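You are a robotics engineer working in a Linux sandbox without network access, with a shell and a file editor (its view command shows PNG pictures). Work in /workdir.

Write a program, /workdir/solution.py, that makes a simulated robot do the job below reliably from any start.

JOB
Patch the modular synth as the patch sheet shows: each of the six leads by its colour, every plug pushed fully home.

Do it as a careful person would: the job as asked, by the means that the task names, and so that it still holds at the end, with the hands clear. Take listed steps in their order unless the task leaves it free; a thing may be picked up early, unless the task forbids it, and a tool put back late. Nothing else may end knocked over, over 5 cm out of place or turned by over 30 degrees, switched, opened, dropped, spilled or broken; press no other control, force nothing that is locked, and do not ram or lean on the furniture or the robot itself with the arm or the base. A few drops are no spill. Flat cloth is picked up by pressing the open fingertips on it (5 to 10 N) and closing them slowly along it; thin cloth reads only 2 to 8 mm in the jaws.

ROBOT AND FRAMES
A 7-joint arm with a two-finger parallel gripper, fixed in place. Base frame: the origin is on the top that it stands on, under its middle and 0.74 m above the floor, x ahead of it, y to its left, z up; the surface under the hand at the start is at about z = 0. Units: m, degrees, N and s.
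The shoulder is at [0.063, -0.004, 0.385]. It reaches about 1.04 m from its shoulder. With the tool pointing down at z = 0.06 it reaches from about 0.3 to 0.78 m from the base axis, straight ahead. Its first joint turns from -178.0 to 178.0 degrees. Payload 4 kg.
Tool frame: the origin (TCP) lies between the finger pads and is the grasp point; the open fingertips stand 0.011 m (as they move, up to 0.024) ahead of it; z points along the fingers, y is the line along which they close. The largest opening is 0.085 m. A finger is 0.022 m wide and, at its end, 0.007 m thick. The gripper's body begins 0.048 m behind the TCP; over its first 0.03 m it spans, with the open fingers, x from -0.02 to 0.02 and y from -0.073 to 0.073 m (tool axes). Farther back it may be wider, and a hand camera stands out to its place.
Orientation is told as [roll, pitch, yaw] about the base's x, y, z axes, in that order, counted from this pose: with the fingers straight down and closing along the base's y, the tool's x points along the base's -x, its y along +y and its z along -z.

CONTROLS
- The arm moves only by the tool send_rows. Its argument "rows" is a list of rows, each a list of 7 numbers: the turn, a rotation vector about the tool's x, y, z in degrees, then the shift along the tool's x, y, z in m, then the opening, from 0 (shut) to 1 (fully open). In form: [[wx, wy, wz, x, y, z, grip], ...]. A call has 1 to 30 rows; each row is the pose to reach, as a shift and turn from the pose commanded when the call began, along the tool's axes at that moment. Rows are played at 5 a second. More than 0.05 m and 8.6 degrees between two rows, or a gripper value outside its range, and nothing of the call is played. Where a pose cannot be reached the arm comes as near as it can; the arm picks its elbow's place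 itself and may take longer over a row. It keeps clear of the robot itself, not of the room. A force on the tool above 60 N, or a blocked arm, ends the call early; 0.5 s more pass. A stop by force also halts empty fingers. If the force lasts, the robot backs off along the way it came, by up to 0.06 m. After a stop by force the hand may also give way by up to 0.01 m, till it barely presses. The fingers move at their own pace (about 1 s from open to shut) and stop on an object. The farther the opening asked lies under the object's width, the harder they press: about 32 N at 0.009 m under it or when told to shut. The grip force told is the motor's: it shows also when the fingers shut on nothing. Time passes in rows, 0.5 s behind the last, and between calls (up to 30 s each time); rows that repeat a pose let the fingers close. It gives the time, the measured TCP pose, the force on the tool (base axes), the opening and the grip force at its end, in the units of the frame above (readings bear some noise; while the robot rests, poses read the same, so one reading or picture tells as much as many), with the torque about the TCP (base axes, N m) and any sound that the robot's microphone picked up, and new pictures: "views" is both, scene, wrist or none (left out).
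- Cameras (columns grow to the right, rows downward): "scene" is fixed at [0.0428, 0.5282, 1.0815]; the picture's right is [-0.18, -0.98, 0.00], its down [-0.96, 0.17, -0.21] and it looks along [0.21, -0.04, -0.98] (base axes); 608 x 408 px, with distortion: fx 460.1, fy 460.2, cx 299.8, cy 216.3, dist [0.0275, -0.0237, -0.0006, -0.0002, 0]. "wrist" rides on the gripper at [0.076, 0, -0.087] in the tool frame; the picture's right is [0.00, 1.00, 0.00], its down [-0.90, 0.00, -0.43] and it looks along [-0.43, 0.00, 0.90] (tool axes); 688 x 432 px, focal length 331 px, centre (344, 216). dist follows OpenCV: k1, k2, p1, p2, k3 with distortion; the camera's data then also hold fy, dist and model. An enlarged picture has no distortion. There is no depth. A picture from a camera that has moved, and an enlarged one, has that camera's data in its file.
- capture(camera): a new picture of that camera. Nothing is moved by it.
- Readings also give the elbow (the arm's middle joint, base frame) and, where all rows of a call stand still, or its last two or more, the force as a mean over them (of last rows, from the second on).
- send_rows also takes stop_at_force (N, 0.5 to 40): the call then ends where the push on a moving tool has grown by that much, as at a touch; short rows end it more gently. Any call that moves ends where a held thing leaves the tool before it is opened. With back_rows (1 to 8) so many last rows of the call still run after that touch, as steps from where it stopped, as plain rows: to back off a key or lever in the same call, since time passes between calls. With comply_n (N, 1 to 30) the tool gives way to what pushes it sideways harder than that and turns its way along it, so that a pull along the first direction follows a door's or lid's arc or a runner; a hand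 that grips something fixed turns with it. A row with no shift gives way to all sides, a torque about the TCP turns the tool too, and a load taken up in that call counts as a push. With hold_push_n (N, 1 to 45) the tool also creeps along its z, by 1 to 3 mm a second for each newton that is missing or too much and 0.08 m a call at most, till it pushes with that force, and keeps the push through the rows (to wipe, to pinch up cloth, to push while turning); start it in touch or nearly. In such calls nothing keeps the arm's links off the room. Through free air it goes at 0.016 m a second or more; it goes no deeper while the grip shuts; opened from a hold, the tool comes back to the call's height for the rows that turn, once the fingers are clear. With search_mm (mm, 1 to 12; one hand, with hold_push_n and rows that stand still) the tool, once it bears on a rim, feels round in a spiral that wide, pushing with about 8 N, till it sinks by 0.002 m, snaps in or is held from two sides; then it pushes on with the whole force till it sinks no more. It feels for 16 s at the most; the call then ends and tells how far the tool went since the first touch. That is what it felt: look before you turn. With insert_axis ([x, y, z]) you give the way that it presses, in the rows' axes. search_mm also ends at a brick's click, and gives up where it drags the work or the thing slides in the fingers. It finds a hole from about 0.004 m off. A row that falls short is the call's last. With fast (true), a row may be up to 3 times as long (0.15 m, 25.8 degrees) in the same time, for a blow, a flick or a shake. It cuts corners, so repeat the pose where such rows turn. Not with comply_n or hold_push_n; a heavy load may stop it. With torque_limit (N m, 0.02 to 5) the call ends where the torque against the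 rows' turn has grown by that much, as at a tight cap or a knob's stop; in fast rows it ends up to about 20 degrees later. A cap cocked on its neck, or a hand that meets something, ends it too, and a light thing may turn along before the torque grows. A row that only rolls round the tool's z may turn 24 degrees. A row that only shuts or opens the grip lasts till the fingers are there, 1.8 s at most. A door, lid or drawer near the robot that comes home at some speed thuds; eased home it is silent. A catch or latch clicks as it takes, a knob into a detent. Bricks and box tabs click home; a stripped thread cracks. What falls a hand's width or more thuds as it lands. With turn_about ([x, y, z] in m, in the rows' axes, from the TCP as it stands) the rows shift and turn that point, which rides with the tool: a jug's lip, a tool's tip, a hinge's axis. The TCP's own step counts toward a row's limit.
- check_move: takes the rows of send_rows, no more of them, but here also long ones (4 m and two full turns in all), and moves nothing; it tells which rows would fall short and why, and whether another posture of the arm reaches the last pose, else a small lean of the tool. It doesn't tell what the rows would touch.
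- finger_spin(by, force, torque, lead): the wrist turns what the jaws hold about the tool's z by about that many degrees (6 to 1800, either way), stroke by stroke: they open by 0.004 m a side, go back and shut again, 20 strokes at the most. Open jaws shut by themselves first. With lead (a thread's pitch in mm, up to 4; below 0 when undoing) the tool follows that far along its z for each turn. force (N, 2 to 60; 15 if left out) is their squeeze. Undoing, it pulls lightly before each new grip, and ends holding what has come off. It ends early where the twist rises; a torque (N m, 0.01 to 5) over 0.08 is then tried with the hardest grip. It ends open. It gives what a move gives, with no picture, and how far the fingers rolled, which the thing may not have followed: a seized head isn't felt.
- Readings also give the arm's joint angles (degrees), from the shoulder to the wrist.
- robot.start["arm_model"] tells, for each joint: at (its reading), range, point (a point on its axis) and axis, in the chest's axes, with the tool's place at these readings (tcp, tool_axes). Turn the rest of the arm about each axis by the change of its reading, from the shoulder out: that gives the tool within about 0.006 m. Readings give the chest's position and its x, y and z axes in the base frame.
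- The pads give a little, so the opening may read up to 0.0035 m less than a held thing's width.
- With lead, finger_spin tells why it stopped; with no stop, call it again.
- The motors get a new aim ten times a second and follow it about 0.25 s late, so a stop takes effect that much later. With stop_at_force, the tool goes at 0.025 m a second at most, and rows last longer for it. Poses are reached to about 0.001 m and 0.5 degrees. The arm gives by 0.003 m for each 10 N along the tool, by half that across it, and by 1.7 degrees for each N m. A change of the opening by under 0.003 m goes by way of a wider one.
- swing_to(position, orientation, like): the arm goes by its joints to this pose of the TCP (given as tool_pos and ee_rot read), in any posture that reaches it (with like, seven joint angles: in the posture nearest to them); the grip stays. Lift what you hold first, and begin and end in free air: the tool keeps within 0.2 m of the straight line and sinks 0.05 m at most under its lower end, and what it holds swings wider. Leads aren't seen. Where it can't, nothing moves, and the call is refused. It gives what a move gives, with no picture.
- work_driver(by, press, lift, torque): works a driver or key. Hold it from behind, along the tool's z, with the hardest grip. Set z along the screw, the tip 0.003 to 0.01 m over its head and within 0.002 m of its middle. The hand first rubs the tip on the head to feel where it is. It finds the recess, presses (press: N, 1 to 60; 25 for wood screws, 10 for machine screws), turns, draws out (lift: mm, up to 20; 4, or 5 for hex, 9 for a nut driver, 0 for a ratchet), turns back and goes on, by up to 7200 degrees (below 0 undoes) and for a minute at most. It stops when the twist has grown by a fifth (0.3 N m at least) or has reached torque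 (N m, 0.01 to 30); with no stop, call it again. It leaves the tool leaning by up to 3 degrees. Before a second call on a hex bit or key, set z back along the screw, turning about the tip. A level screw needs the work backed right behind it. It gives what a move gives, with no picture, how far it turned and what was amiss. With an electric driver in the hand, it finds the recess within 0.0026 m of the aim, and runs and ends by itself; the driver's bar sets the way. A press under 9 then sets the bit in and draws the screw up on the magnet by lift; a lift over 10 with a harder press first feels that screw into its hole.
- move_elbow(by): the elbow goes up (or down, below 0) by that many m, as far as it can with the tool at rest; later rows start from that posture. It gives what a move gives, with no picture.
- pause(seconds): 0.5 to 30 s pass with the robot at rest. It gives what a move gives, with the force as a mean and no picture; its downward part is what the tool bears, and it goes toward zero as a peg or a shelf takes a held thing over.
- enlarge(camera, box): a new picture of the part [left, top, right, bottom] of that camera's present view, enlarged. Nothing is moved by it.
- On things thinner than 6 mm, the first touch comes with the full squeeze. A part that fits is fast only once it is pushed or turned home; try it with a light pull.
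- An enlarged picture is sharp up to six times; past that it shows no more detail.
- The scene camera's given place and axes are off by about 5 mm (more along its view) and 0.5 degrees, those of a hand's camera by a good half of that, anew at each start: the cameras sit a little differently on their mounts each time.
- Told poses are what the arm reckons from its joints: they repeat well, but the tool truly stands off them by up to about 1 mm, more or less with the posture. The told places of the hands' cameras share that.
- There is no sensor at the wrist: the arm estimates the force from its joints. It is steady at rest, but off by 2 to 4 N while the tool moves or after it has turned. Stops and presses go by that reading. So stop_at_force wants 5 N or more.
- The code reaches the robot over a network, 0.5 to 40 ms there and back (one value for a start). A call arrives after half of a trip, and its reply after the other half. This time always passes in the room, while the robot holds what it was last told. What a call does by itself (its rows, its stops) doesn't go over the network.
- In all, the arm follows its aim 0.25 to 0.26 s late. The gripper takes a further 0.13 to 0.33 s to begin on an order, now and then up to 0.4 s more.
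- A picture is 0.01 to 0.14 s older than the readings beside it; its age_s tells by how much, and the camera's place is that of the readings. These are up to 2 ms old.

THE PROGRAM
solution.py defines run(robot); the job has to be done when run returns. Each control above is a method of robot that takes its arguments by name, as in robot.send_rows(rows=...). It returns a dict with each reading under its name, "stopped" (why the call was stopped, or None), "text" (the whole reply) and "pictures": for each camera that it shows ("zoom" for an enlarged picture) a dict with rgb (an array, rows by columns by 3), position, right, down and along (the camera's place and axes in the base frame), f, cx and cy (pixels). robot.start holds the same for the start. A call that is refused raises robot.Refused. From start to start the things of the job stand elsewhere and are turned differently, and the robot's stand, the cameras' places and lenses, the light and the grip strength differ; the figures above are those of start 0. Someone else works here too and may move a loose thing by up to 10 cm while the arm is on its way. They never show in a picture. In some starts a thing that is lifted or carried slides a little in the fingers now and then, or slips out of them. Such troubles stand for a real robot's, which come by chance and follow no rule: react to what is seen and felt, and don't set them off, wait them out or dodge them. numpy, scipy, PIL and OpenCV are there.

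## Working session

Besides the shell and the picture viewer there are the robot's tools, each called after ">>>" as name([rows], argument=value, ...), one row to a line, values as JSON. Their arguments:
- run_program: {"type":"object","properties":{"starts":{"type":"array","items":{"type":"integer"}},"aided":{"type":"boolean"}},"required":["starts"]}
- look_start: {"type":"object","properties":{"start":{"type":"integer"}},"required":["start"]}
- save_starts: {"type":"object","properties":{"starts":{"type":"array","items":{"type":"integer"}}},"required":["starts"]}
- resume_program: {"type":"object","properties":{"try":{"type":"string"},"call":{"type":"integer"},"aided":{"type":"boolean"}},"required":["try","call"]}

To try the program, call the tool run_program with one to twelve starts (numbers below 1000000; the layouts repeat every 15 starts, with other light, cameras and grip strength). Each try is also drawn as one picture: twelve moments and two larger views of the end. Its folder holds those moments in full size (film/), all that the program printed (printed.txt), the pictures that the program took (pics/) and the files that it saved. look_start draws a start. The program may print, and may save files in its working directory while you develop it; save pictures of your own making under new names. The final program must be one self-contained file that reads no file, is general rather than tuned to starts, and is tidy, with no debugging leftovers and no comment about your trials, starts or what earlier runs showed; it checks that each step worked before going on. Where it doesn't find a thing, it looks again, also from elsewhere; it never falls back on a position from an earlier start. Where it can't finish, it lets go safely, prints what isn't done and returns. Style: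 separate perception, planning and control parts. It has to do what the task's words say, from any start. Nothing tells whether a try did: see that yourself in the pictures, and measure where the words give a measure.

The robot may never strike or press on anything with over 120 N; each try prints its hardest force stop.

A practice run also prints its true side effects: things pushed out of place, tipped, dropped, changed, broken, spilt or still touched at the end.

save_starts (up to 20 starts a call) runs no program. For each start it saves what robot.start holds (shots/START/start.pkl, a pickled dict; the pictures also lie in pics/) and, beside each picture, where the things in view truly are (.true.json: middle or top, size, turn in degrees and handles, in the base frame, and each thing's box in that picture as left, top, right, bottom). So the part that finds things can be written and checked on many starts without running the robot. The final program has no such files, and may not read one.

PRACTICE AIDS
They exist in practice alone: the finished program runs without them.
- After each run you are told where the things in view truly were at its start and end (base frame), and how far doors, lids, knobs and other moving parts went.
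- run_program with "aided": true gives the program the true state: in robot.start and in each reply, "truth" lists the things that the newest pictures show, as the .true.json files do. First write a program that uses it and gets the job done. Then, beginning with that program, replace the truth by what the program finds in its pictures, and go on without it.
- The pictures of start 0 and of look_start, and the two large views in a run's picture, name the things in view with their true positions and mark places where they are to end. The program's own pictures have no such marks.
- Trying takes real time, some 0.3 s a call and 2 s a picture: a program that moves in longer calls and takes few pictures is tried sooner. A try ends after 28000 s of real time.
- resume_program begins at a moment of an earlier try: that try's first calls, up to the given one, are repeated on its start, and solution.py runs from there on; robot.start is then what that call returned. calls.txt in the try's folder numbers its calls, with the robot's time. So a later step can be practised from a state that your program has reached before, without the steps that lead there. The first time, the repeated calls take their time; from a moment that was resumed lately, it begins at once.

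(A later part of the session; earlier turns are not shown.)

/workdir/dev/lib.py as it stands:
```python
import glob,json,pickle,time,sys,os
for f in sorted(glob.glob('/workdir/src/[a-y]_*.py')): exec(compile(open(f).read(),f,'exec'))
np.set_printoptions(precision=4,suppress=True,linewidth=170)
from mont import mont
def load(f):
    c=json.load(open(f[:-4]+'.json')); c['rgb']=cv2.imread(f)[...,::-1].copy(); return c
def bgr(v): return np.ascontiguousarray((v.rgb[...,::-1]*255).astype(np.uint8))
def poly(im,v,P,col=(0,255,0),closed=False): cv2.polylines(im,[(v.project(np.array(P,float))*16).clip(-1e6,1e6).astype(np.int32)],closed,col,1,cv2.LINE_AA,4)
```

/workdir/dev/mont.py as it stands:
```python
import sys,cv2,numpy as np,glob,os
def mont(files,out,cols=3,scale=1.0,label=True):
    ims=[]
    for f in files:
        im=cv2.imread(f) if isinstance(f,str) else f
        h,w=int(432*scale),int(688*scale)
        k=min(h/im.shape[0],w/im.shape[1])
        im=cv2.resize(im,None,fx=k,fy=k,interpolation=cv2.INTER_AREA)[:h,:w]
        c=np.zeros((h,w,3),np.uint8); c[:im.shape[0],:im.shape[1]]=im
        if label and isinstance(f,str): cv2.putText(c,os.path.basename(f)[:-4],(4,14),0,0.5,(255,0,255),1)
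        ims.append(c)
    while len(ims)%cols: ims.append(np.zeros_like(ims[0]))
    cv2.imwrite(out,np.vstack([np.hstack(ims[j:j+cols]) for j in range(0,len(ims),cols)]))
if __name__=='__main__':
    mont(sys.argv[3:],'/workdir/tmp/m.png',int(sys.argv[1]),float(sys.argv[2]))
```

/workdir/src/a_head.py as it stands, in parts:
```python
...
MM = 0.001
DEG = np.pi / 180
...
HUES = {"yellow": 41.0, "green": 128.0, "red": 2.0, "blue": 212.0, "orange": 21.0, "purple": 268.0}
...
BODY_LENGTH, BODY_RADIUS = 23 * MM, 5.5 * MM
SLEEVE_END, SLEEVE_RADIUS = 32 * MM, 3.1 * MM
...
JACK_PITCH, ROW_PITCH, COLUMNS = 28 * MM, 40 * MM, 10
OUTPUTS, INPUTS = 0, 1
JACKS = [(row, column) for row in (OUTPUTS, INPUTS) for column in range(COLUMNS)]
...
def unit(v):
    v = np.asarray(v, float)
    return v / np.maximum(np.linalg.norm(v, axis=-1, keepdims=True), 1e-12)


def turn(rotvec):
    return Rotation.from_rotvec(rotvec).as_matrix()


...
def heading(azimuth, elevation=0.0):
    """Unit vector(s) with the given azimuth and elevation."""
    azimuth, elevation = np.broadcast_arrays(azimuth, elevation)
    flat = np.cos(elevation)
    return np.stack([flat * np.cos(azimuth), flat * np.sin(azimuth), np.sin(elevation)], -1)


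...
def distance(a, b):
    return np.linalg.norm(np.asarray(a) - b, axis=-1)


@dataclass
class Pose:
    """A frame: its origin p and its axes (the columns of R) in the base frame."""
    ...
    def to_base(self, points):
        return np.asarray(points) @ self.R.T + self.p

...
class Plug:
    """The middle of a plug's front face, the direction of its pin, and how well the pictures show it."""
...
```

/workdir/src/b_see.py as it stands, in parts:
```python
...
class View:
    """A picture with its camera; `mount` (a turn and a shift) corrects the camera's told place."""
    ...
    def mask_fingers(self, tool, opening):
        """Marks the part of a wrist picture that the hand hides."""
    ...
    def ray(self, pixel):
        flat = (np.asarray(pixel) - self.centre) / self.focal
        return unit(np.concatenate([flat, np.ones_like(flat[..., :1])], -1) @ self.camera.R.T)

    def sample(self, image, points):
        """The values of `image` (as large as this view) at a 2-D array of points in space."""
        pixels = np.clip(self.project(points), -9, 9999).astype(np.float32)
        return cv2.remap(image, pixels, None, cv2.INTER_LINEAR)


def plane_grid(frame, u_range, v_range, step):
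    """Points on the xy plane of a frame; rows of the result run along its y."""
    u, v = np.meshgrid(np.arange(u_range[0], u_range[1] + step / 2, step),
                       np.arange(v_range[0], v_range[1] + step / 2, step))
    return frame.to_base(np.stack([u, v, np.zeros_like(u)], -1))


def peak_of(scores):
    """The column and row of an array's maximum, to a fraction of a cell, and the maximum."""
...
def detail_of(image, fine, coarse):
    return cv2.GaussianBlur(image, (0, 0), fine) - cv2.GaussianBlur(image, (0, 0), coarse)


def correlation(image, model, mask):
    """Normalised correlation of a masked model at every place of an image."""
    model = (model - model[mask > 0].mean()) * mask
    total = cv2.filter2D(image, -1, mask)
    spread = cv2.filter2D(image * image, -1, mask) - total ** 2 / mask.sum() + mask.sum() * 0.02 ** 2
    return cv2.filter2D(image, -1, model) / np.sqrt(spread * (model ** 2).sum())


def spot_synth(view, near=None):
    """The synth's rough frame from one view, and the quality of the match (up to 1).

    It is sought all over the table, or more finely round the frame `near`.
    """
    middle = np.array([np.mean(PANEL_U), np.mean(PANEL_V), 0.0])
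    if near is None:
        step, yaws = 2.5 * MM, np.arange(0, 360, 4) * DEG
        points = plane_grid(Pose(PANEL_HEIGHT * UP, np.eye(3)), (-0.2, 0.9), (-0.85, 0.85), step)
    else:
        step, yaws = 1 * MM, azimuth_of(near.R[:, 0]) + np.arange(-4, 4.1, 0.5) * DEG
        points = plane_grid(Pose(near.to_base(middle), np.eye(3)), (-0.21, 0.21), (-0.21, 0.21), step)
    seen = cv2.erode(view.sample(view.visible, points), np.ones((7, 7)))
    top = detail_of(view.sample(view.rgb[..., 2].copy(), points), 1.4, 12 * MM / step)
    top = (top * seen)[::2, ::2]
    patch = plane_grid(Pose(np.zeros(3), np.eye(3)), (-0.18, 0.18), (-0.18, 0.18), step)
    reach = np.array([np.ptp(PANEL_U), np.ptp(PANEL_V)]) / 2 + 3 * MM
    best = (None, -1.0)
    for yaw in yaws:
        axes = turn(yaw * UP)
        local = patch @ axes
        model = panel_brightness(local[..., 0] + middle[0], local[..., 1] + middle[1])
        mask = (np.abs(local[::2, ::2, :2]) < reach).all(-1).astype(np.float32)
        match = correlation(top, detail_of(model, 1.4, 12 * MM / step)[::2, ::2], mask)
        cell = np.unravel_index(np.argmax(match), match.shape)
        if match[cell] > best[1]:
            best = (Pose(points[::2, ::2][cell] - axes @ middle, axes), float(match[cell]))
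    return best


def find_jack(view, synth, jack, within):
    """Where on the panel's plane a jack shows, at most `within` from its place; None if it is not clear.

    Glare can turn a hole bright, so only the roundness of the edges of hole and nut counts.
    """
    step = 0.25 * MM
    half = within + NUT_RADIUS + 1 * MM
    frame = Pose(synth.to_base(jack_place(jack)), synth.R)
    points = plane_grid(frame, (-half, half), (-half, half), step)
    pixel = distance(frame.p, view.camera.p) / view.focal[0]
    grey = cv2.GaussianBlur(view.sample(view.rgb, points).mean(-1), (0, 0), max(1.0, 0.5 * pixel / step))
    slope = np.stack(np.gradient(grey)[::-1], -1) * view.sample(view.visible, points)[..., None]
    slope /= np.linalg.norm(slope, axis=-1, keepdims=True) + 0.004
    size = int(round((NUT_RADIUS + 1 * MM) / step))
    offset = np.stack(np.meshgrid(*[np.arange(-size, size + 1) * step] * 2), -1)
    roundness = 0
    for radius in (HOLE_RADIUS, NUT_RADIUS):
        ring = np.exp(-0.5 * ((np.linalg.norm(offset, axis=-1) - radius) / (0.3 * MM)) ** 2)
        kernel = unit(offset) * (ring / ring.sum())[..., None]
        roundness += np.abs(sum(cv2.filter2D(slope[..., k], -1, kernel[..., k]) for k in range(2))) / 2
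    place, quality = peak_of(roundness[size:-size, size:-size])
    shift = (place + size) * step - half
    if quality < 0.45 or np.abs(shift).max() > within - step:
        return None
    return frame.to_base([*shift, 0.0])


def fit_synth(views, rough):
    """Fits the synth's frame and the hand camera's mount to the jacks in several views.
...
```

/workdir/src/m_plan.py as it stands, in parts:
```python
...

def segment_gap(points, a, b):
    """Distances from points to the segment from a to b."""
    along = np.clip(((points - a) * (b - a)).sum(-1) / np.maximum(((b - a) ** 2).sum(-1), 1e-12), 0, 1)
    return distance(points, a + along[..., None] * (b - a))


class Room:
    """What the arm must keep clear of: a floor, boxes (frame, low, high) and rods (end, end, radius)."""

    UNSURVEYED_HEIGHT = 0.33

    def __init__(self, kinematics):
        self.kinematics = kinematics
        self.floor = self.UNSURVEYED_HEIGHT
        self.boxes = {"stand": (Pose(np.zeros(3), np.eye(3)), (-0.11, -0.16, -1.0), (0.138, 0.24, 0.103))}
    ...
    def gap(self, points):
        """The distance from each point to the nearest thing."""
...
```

View /workdir/tmp/m.png

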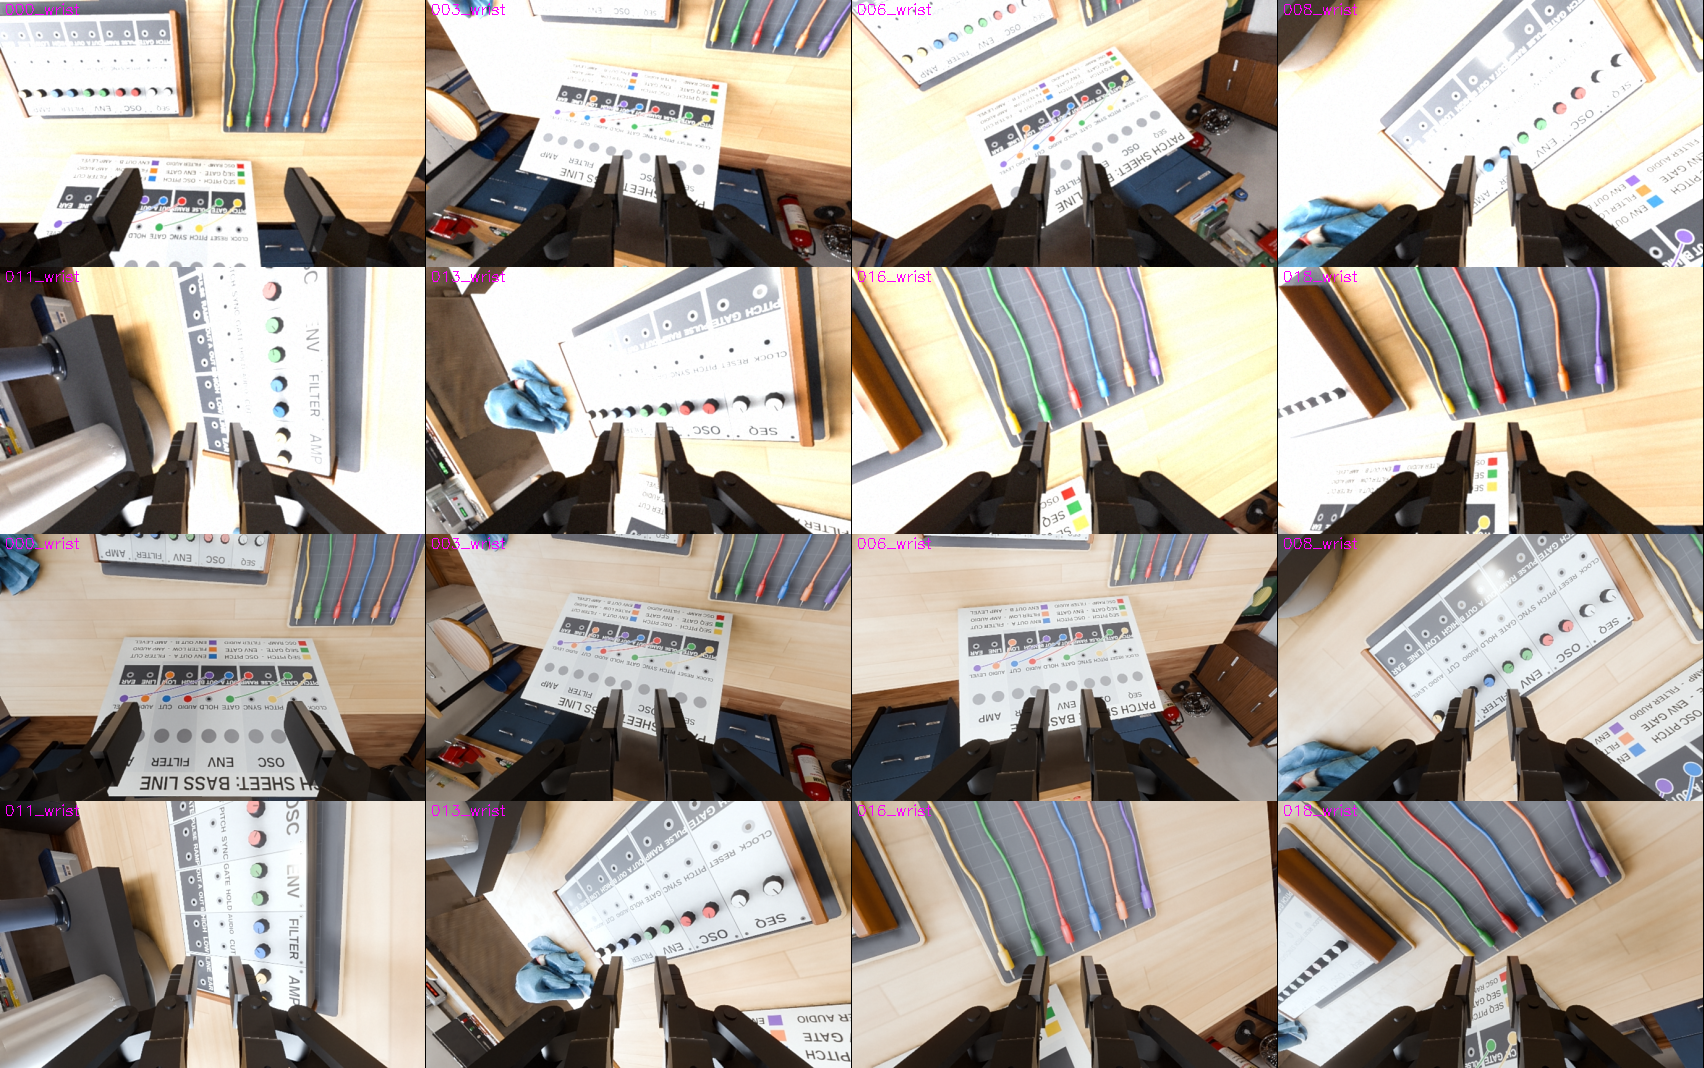

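```bash
cd /workdir/src; python3 - <<'EOF'
s=open('b_see.py').read()
s=s.replace('''    best = (None, -1.0)
    for yaw in yaws:''','''    allowed = view.sample(view.visible, points)[::2, ::2]
    if near is not None:
        allowed = distance(points[::2, ::2], near.to_base(middle)) < 0.9 * JACK_PITCH
    best = (None, -1.0)
    for yaw in yaws:''')
s=s.replace("match = correlation(top, detail_of(model, 1.4, 12 * MM / step)[::2, ::2], mask)","match = correlation(top, detail_of(model, 1.4, 12 * MM / step)[::2, ::2], mask) * allowed")
s=s.replace('''        roundness += np.abs(sum(cv2.filter2D(slope[..., k], -1, kernel[..., k]) for k in range(2))) / 2
    place, quality = peak_of(roundness[size:-size, size:-size])''','''        roundness += sum(cv2.filter2D(slope[..., k], -1, kernel[..., k]) for k in range(2)) ** 2 / 2
    place, quality = peak_of(np.sqrt(roundness[size:-size, size:-size]))''')
open('b_see.py','w').write(s)
EOF
cat > c_colour.py <<'EOF'
def colour_map(view, colour):
    """How strongly each pixel shows a lead's colour, from 0 to 1."""
    rgb = cv2.GaussianBlur(view.rgb, (0, 0), 0.7)
    hue, saturation, value = cv2.split(cv2.cvtColor(rgb, cv2.COLOR_RGB2HSV))
    burnt = np.clip((rgb[..., 0] - 0.95) / 0.04, 0, 1) * (hue < 70)  # a clipped red channel raises warm hues
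    off = (hue * (1 - 0.17 * burnt) - HUES[colour] + 180) % 360 - 180
    others = (np.array([h for name, h in HUES.items() if name != colour]) - HUES[colour]) % 360
    leeway = np.where(off > 0, min(others.min(), 70), min(360 - others.max(), 70)) * 0.5
    return (saturation * value / (value + 0.06) * np.exp(-np.abs(off / leeway) ** 3)).astype(np.float32)


def colour_dots(view, colour):
    """The pixels at the middles of the compact patches of a colour."""
    strength = colour_map(view, colour) * view.visible
    strength = cv2.morphologyEx(strength, cv2.MORPH_OPEN, cv2.getStructuringElement(cv2.MORPH_ELLIPSE, (5, 5)))
    strength = cv2.morphologyEx(strength, cv2.MORPH_TOPHAT, np.ones((25, 25)))
    patches = (strength > 0.15) & (strength > 0.6 * cv2.dilate(strength, np.ones((15, 15))))
    _, _, stats, middles = cv2.connectedComponentsWithStats(patches.astype(np.uint8))
    width, height, area = stats[1:, 2:].T
    return middles[1:][(area > 20) & (area < 600) & (area > 0.35 * np.maximum(width, height) ** 2)]


def crossings(first, first_pixels, second, second_pixels, within):
    """The points where lines of sight of two views pass within a distance of each other."""
    a, b = first.ray(first_pixels)[:, None], second.ray(second_pixels)[None]
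    base = second.camera.p - first.camera.p
    cosine = (a * b).sum(-1)
    on_a = first.camera.p + a * ((a @ base - cosine * (b @ base)) / (1 - cosine ** 2))[..., None]
    on_b = second.camera.p + b * ((cosine * (a @ base) - b @ base) / (1 - cosine ** 2))[..., None]
    ahead = ((on_a - first.camera.p) * a).sum(-1) > 0.1
    return ((on_a + on_b) / 2)[ahead & (distance(on_a, on_b) < within)]


def dot_rows(dots):
    """Level rows that hold one dot of each colour; `dots` lists the points of each colour."""
    rows = {}
    for one, other in itertools.combinations(dots, 2):
        for a, b in itertools.product(one, other):
            if not 0.1 < distance(a, b) < 0.5 or abs(a[2] - b[2]) > 0.06 * distance(a, b):
                continue
            gaps = [segment_gap(points, a, b) for points in dots]
            if max(gap.min() for gap in gaps) < 6 * MM:
                picks = tuple(int(np.argmin(gap)) for gap in gaps)
                rows[picks] = np.array([points[k] for points, k in zip(dots, picks)])
    return list(rows.values())


@dataclass
class Sheet:
    """The patch sheet: its frame (like the synth's), its jack pitch, and each colour's two jacks."""
    frame: Pose
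    pitch: float
    patch: dict


def read_sheet(first, second):
    """Reads the patch sheet from two views, by the coloured dots on its two rows of jacks; else None."""
    dots = [crossings(first, colour_dots(first, c), second, colour_dots(second, c), 9 * MM) for c in HUES]
    dots = [points[(points[:, 2] > 0.03) & (points[:, 2] < 0.35)] for points in dots]
    if min(map(len, dots)) < 2:
        return None
    for lower, upper in itertools.permutations(dot_rows(dots), 2):
        if 0.02 < upper[:, 2].mean() - lower[:, 2].mean() < 0.09:
            sheet = sheet_from_rows(lower, upper, (first, second))
            if sheet:
                return sheet
    return None


def sheet_from_rows(lower, upper, views):
    """Lays the jack grid over two rows of dots; the outputs' dark band tells where its columns begin."""
    along = np.linalg.svd(np.vstack([lower - lower.mean(0), upper - upper.mean(0)]))[2][0]
    rise = upper.mean(0) - lower.mean(0)
    rise -= along * (rise @ along)
    along = along * np.sign(np.cross(along, rise) @ (views[0].camera.p - lower[0]))
    axes = np.column_stack([along, unit(rise), np.cross(along, unit(rise))])
    places = (np.vstack([lower, upper]) - lower.mean(0)) @ along
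    for span in range(len(HUES) - 1, COLUMNS):
        pitch = np.ptp(places) / span
        steps = (places - places.min()) / pitch
        if np.abs(steps - steps.round()).max() < 0.2:
            break
    else:
        return None
    best = (0.0, None, None)
    for first_column in range(COLUMNS - span):
        frame = Pose(lower.mean(0) + along * (places.min() - first_column * pitch), axes)
        probes = frame.to_base([[[column * pitch, v * pitch, 0] for column in range(COLUMNS)] for v in (-0.35, -0.85)])
        shades = [view.sample(view.rgb, probes).mean(-1) for view in views]
        contrast = np.max([1 - band / (paper + 0.01) for band, paper in shades], axis=0).min()
        best = max(best, (contrast, frame, first_column), key=lambda option: option[0])
    contrast, frame, first_column = best
    columns = (steps.round().astype(int) + (first_column or 0)).reshape(2, -1).tolist()
    if contrast < 0.15 or min(len(set(row)) for row in columns) < len(HUES):
        return None
    return Sheet(frame, pitch, {c: ((OUTPUTS, out), (INPUTS, into)) for c, out, into in zip(HUES, *columns)})


EOF
cat > d_plug.py <<'EOF'
class PlugFinder:
    """Finds the plugs of one colour by laying a plug's outline over the colour's edges in several views."""

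    # Outline points: (part, place along the axis, radius, angle round the axis from the side to the front,
    # share of the outward direction that lies along the axis).
    OUTLINE = np.array(
        [(part, -along * MM, BODY_RADIUS, angle * DEG, 0.0)
         for part, angle in enumerate((0, 180)) for along in (2.5, 7, 11.5, 16, 20.5)]
        + [(2, 0.0, BODY_RADIUS, angle * DEG, 1.0) for angle in (45, 65, 115, 135)]
        + [(3, -24.2 * MM, 4.5 * MM, angle * DEG, -0.8) for angle in (-15, 195)]
        + [(4, -along * MM, SLEEVE_RADIUS, angle * DEG, 0.0) for angle in (0, 180) for along in (28.5, 31)])
    WEIGHTS = np.array([0.27, 0.27, 0.2, 0.1, 0.16])

    def __init__(self, views, colour):
        self.views = views
        self.maps = [np.dstack([colour_map(view, colour), view.visible]) for view in views]
        self.random = np.random.default_rng(0)

    def scores(self, faces, axes, reach):
        """For each plug pose, the least over the views of the colour's drop across the outline."""
        part, along, radius, angle, forward = (column[:, None] for column in self.OUTLINE.T)
        parts = (part == np.arange(len(self.WEIGHTS))).astype(float)
        faces, axes = faces[:, None], axes[:, None]
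        total, count = 0.0, 0.0
        for view, strength in zip(self.views, self.maps):
            sight = unit(faces - view.camera.p)
            side = unit(np.cross(axes, sight))
            onward = np.cross(sight, side)
            front = np.cross(side, axes) * -np.sign((sight * axes).sum(-1, keepdims=True))
            outline = faces + along * axes + radius * (np.cos(angle) * side + np.sin(angle) * front)
            outward = reach * (forward * onward + np.sqrt(1 - forward ** 2) * np.sign(np.cos(angle)) * side)
            inside, outside = view.sample(strength, outline - outward), view.sample(strength, outline + outward)
            seen = inside[..., 1] * outside[..., 1]
            drop = (np.clip(inside[..., 0] - outside[..., 0], -0.1, 0.6) * seen) @ parts / (seen @ parts + 1e-3)
            weights = self.WEIGHTS * (seen @ parts) / parts.sum(0)
            total = total + (weights * np.log(np.maximum(drop, 0) + 0.02)).sum(1)
            count = count + weights.sum(1)
        needed = 0.8 * min(len(self.views), 2)
        return np.exp((total + np.maximum(needed - count, 0) * np.log(0.02)) / np.maximum(count, needed)) - 0.02

    def refine(self, plug, shifts=np.eye(3) * 3 * MM, turns=np.eye(3) * 12 * DEG):
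        """The best fit near a plug pose; the rows of `shifts` and `turns` are the ways it may differ."""
        mean, spread = np.zeros(len(shifts) + len(turns)), np.eye(len(shifts) + len(turns))
        for reach in np.r_[np.linspace(2.4, 1.0, 9), np.ones(6)] * MM:
            trials = np.vstack([mean, self.random.multivariate_normal(mean, spread, 160)])
            axes = turn(trials[:, len(shifts):] @ turns) @ plug.axis
            faces = plug.middle + trials[:, :len(shifts)] @ shifts + axes * BODY_LENGTH / 2
            scores = self.scores(faces, axes, reach)
            best = trials[np.argsort(-scores)[:20]]
            spread = 0.25 * spread + 0.75 * (best - mean).T @ (best - mean) / len(best)
            mean = best.mean(0)
        return Plug(faces[0], axes[0], float(scores[0]))

    def lumps(self, centre, half, heights):
        """Points where all views that see them show a lump of the colour as thick as a plug, the best first."""
        step, layers, grids = 2 * MM, [], []
        for z in heights:
            grids.append(plane_grid(Pose(np.r_[centre[:2], z], np.eye(3)), (-half, half), (-half, half), step))
            tops = np.array([view.sample(strength, grids[-1]) for view, strength in zip(self.views, self.maps)])
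            lumpy = np.array([detail_of(top[..., 0].copy(), 1.5, 4.0) for top in tops])
            seen = tops[..., 1] > 0.5
            layers.append(np.where(seen, lumpy, 1.0).min(0) * (seen.sum(0) >= min(len(self.views), 2)))
        layers, grids = np.array(layers), np.array(grids)
        peaks = (layers > 0.03) & (layers == [cv2.dilate(layer, np.ones((5, 5))) for layer in layers])
        found = []
        for point in grids[peaks][np.argsort(-layers[peaks])][:1500]:
            if len(found) < 40 and (not found or distance(found, point).min() > 8 * MM):
                found.append(point)
        return found

    def search(self, centre, half, heights=np.arange(6, 100, 4) * MM):
        """The plugs in a square round `centre`, the clearest first."""
        azimuth, dip, along = (a.ravel() for a in np.meshgrid(
            np.arange(0, 360, 15) * DEG, np.array([-25, 0, 22, 45, 68]) * DEG, np.array([6, 11.5, 17]) * MM))
        axes = heading(azimuth, -dip)
        guesses = []
        for point in self.lumps(centre, half, heights):
            faces = point + along[:, None] * axes
            scores = self.scores(faces, axes, 2.6 * MM)
            k = np.argmax(scores)
            guesses.append(Plug(faces[k], axes[k], scores[k]))
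        fits = []
        for guess in sorted(guesses, key=lambda plug: -plug.score)[:8]:
            fits.append(self.refine(guess))
            fits.append(self.refine(Plug(fits[-1].point(-BODY_LENGTH), -fits[-1].axis)))
        plugs = []
        for fit in sorted(fits, key=lambda plug: -plug.score):
            if all(distance(fit.middle, plug.middle) > 12 * MM for plug in plugs):
                plugs.append(fit)
        return plugs


EOF
python3 - <<'EOF'
s=open('m_plan.py').read()
a=s.index('def segment_gap'); b=s.index('class Room')
seg=s[a:b]; s=s[:a]+s[b:]
open('m_plan.py','w').write(s)
s=open('a_head.py').read()
s=s.replace('@dataclass\nclass Pose',seg+'@dataclass\nclass Pose')
open('a_head.py','w').write(s)
EOF
cd ../dev; cat >> lib.py <<'EOF'
CAMERA=Pose(np.array([0.0757,0,-0.0873]),Rotation.from_matrix(np.array([[0,1,0],[-.9032,0,-.4293],[-.4293,0,.9032]]).T).as_matrix())
def wview(f,mount=np.zeros(6),w=0.02):
    v=View(load(f),np.array(mount)); R=v.told.R@CAMERA.R.T; v.tool=Pose(v.told.p-R@CAMERA.p,R)
    if w is not None: v.mask_fingers(v.tool,w)
    return v
def drawplug(im,v,p,col=(255,0,255)):
    side=unit(np.cross(p.axis,p.face-v.camera.p))
    pts=[(14,0),(0,0),(0,5.5),(-23,5.5),(-25,3.5),(-32,2.7),(-32,-2.7),(-25,-3.5),(-23,-5.5),(0,-5.5),(0,0)]
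    poly(im,v,[p.point(a*MM)+side*r*MM for a,r in pts],col)
EOF
cat > t_p.py <<'EOF'
from lib import *
ims=[]
for s in (19,66,7,9):
    F=sorted(glob.glob(f'../runs/006_start{s}/pics/*wrist.png'))[1:]
    S,_=spot_synth(View(load(f'../runs/006_start{s}/pics/000_scene.png')))
    t=time.time(); vs=[wview(f) for f in F]
    S,mount,miss=fit_synth(vs[2:5],S); print(s,S.p,mount,miss,time.time()-t,[sum(find_jack(v,S,j,3*MM) is not None for j in JACKS) for v in vs[2:5]])
    t=time.time(); sh=read_sheet(vs[0],vs[1]); print(sh and (sh.frame.p,sh.frame.R[:,1],sh.pitch,sh.patch),time.time()-t)
    if sh: ims.append((vs[1].sample(vs[1].rgb,plane_grid(sh.frame,(-.15,.537),(-.15,.281),MM))[::-1,:,::-1]*255).astype(np.uint8))
    else: ims.append(bgr(vs[1]))
    vs=[wview(f,mount) for f in F[5:]]; im=[bgr(v) for v in vs]
    for c in HUES:
        t=time.time(); P=PlugFinder(vs,c).search(S.to_base([-.2,.12,0]),.2)
        print('  ',c,P[0].point(-.009),P[0].axis,[round(p.score,2) for p in P],round(time.time()-t,2))
        for v,i in zip(vs,im): drawplug(i,v,P[0])
    for v,i in zip(vs,im): i[cv2.Canny((v.visible*255).astype(np.uint8),50,100)>0]=(0,255,0)
    ims+=im[:1]
mont(ims,'../tmp/m.png',2,0.8)
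EOF
python3 t_p.py
```

```text
19 [0.2685 0.2703 0.0556] [-0.0004 -0.0021  0.0008  0.0002 -0.0013  0.0001] 0.08233386491988881 1.304351568222046 [17, 14, 14]
(array([0.5896, 0.4014, 0.0927]), array([ 0.4944, -0.0253,  0.8689]), np.float64(0.038737297357670925), {'yellow': ((0, 0), (1, 2)), 'green': ((0, 1), (1, 4)), 'red': ((0, 3), (1, 6)), 'blue': ((0, 4), (1, 7)), 'orange': ((0, 7), (1, 8)), 'purple': ((0, 5), (1, 9))}) 0.1580049991607666
   yellow [0.436  0.3889 0.0164] [0.9762 0.201  0.0818] [0.21, 0.08, 0.07] 0.49
   green [0.4368 0.4245 0.0153] [ 0.9997 -0.0081  0.021 ] [0.28, 0.11] 0.46
   red [0.4373 0.4642 0.0161] [ 0.9988 -0.0348  0.0331] [0.26] 0.46
   blue [0.4374 0.5039 0.0158] [ 0.9988 -0.0482 -0.0077] [0.21, 0.11, 0.08] 0.5
   orange [0.3975 0.3068 0.0618] [-0.3484  0.7851  0.5122] [0.22, 0.16, 0.16, 0.15] 0.5
   purple [0.4383 0.5842 0.0158] [ 0.999  -0.0354  0.0277] [0.21, 0.11] 0.45
66 [0.2584 0.2848 0.0567] [-0.0006  0.001   0.0018 -0.0005  0.0009  0.0003] 0.21750514694620904 1.319493055343628 [19, 16, 16]
(array([0.5802, 0.3886, 0.0917]), array([ 0.5043, -0.0014,  0.8635]), np.float64(0.038740463417285737), {'yellow': ((0, 0), (1, 2)), 'green': ((0, 1), (1, 4)), 'red': ((0, 3), (1, 6)), 'blue': ((0, 4), (1, 7)), 'orange': ((0, 7), (1, 8)), 'purple': ((0, 5), (1, 9))}) 0.10653877258300781
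   yellow [0.4635 0.38   0.0126] [-0.4573 -0.1825 -0.8704] [0.13, 0.08, 0.07, 0.07, 0.06] 0.49
   green [0.4767 0.42   0.0151] [ 0.9995 -0.02   -0.0246] [0.24, 0.06] 0.47
   red [0.4763 0.4603 0.016 ] [ 0.9996 -0.0083  0.026 ] [0.32, 0.16, 0.08] 0.47
   blue [0.4759 0.5001 0.0162] [ 0.9989 -0.0177  0.0441] [0.26, 0.07, 0.06] 0.46
   orange [0.4758 0.5409 0.0148] [0.9999 0.0085 0.0108] [0.35, 0.18] 0.48
   purple [0.4756 0.5805 0.0155] [ 0.9999 -0.0117  0.0125] [0.22, 0.06, 0.05] 0.42
7 [0.2468 0.2976 0.0566] [-0.0009  0.0026 -0.0003  0.0044 -0.0008 -0.005 ] 0.05905248105220551 1.3160979747772217 [14, 18, 16]
None 0.09724068641662598
   yellow [0.2129 0.403  0.0142] [-0.9969 -0.0681 -0.0404] [0.33, 0.17, 0.05] 0.47
   green [0.2109 0.443  0.0147] [-0.9981 -0.0582 -0.0202] [0.3, 0.26, 0.21] 0.46
   red [0.2088 0.4828 0.0151] [-0.997  -0.0741  0.0216] [0.37, 0.31, 0.25] 0.47
   blue [0.4722 0.5368 0.0161] [0.9982 0.0139 0.0588] [0.22, 0.09, 0.07] 0.46
   orange [0.4705 0.578  0.0137] [ 0.9968  0.0678 -0.0426] [0.39, 0.16, 0.13] 0.47
   purple [0.4684 0.6171 0.0157] [0.9997 0.0198 0.0138] [0.18, 0.08, 0.07] 0.43
9 [ 0.3608 -0.1952  0.0568] [-0.0004  0.0005  0.0013 -0.0019  0.0005  0.0022] 0.11100044092185612 1.306427001953125 [20, 16, 17]
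(array([ 0.5057, -0.5313,  0.0946]), array([-0.0244, -0.5068,  0.8617]), np.float64(0.03862018111229919), {'yellow': ((0, 0), (1, 2)), 'green': ((0, 1), (1, 4)), 'red': ((0, 3), (1, 6)), 'blue': ((0, 4), (1, 7)), 'orange': ((0, 7), (1, 8)), 'purple': ((0, 5), (1, 9))}) 0.09984803199768066
   yellow [ 0.5286 -0.4129  0.0145] [ 0.2665 -0.9633 -0.0318] [0.26, 0.09, 0.07] 0.49
   green [ 0.5666 -0.4003  0.0162] [ 0.2842 -0.9587 -0.0118] [0.23, 0.07] 0.49
   red [ 0.6048 -0.3887  0.0174] [ 0.2797 -0.9588  0.0494] [0.27, 0.12, 0.1, 0.08] 0.47
   blue [ 0.6429 -0.3771  0.0172] [ 0.2668 -0.961   0.0721] [0.33, 0.09] 0.46
   orange [ 0.6816 -0.3654  0.0167] [ 0.2722 -0.9602  0.0623] [0.35, 0.15, 0.12] 0.47
   purple [ 0.7197 -0.3537  0.0163] [ 0.2613 -0.9648  0.0303] [0.28, 0.08, 0.07] 0.42
```

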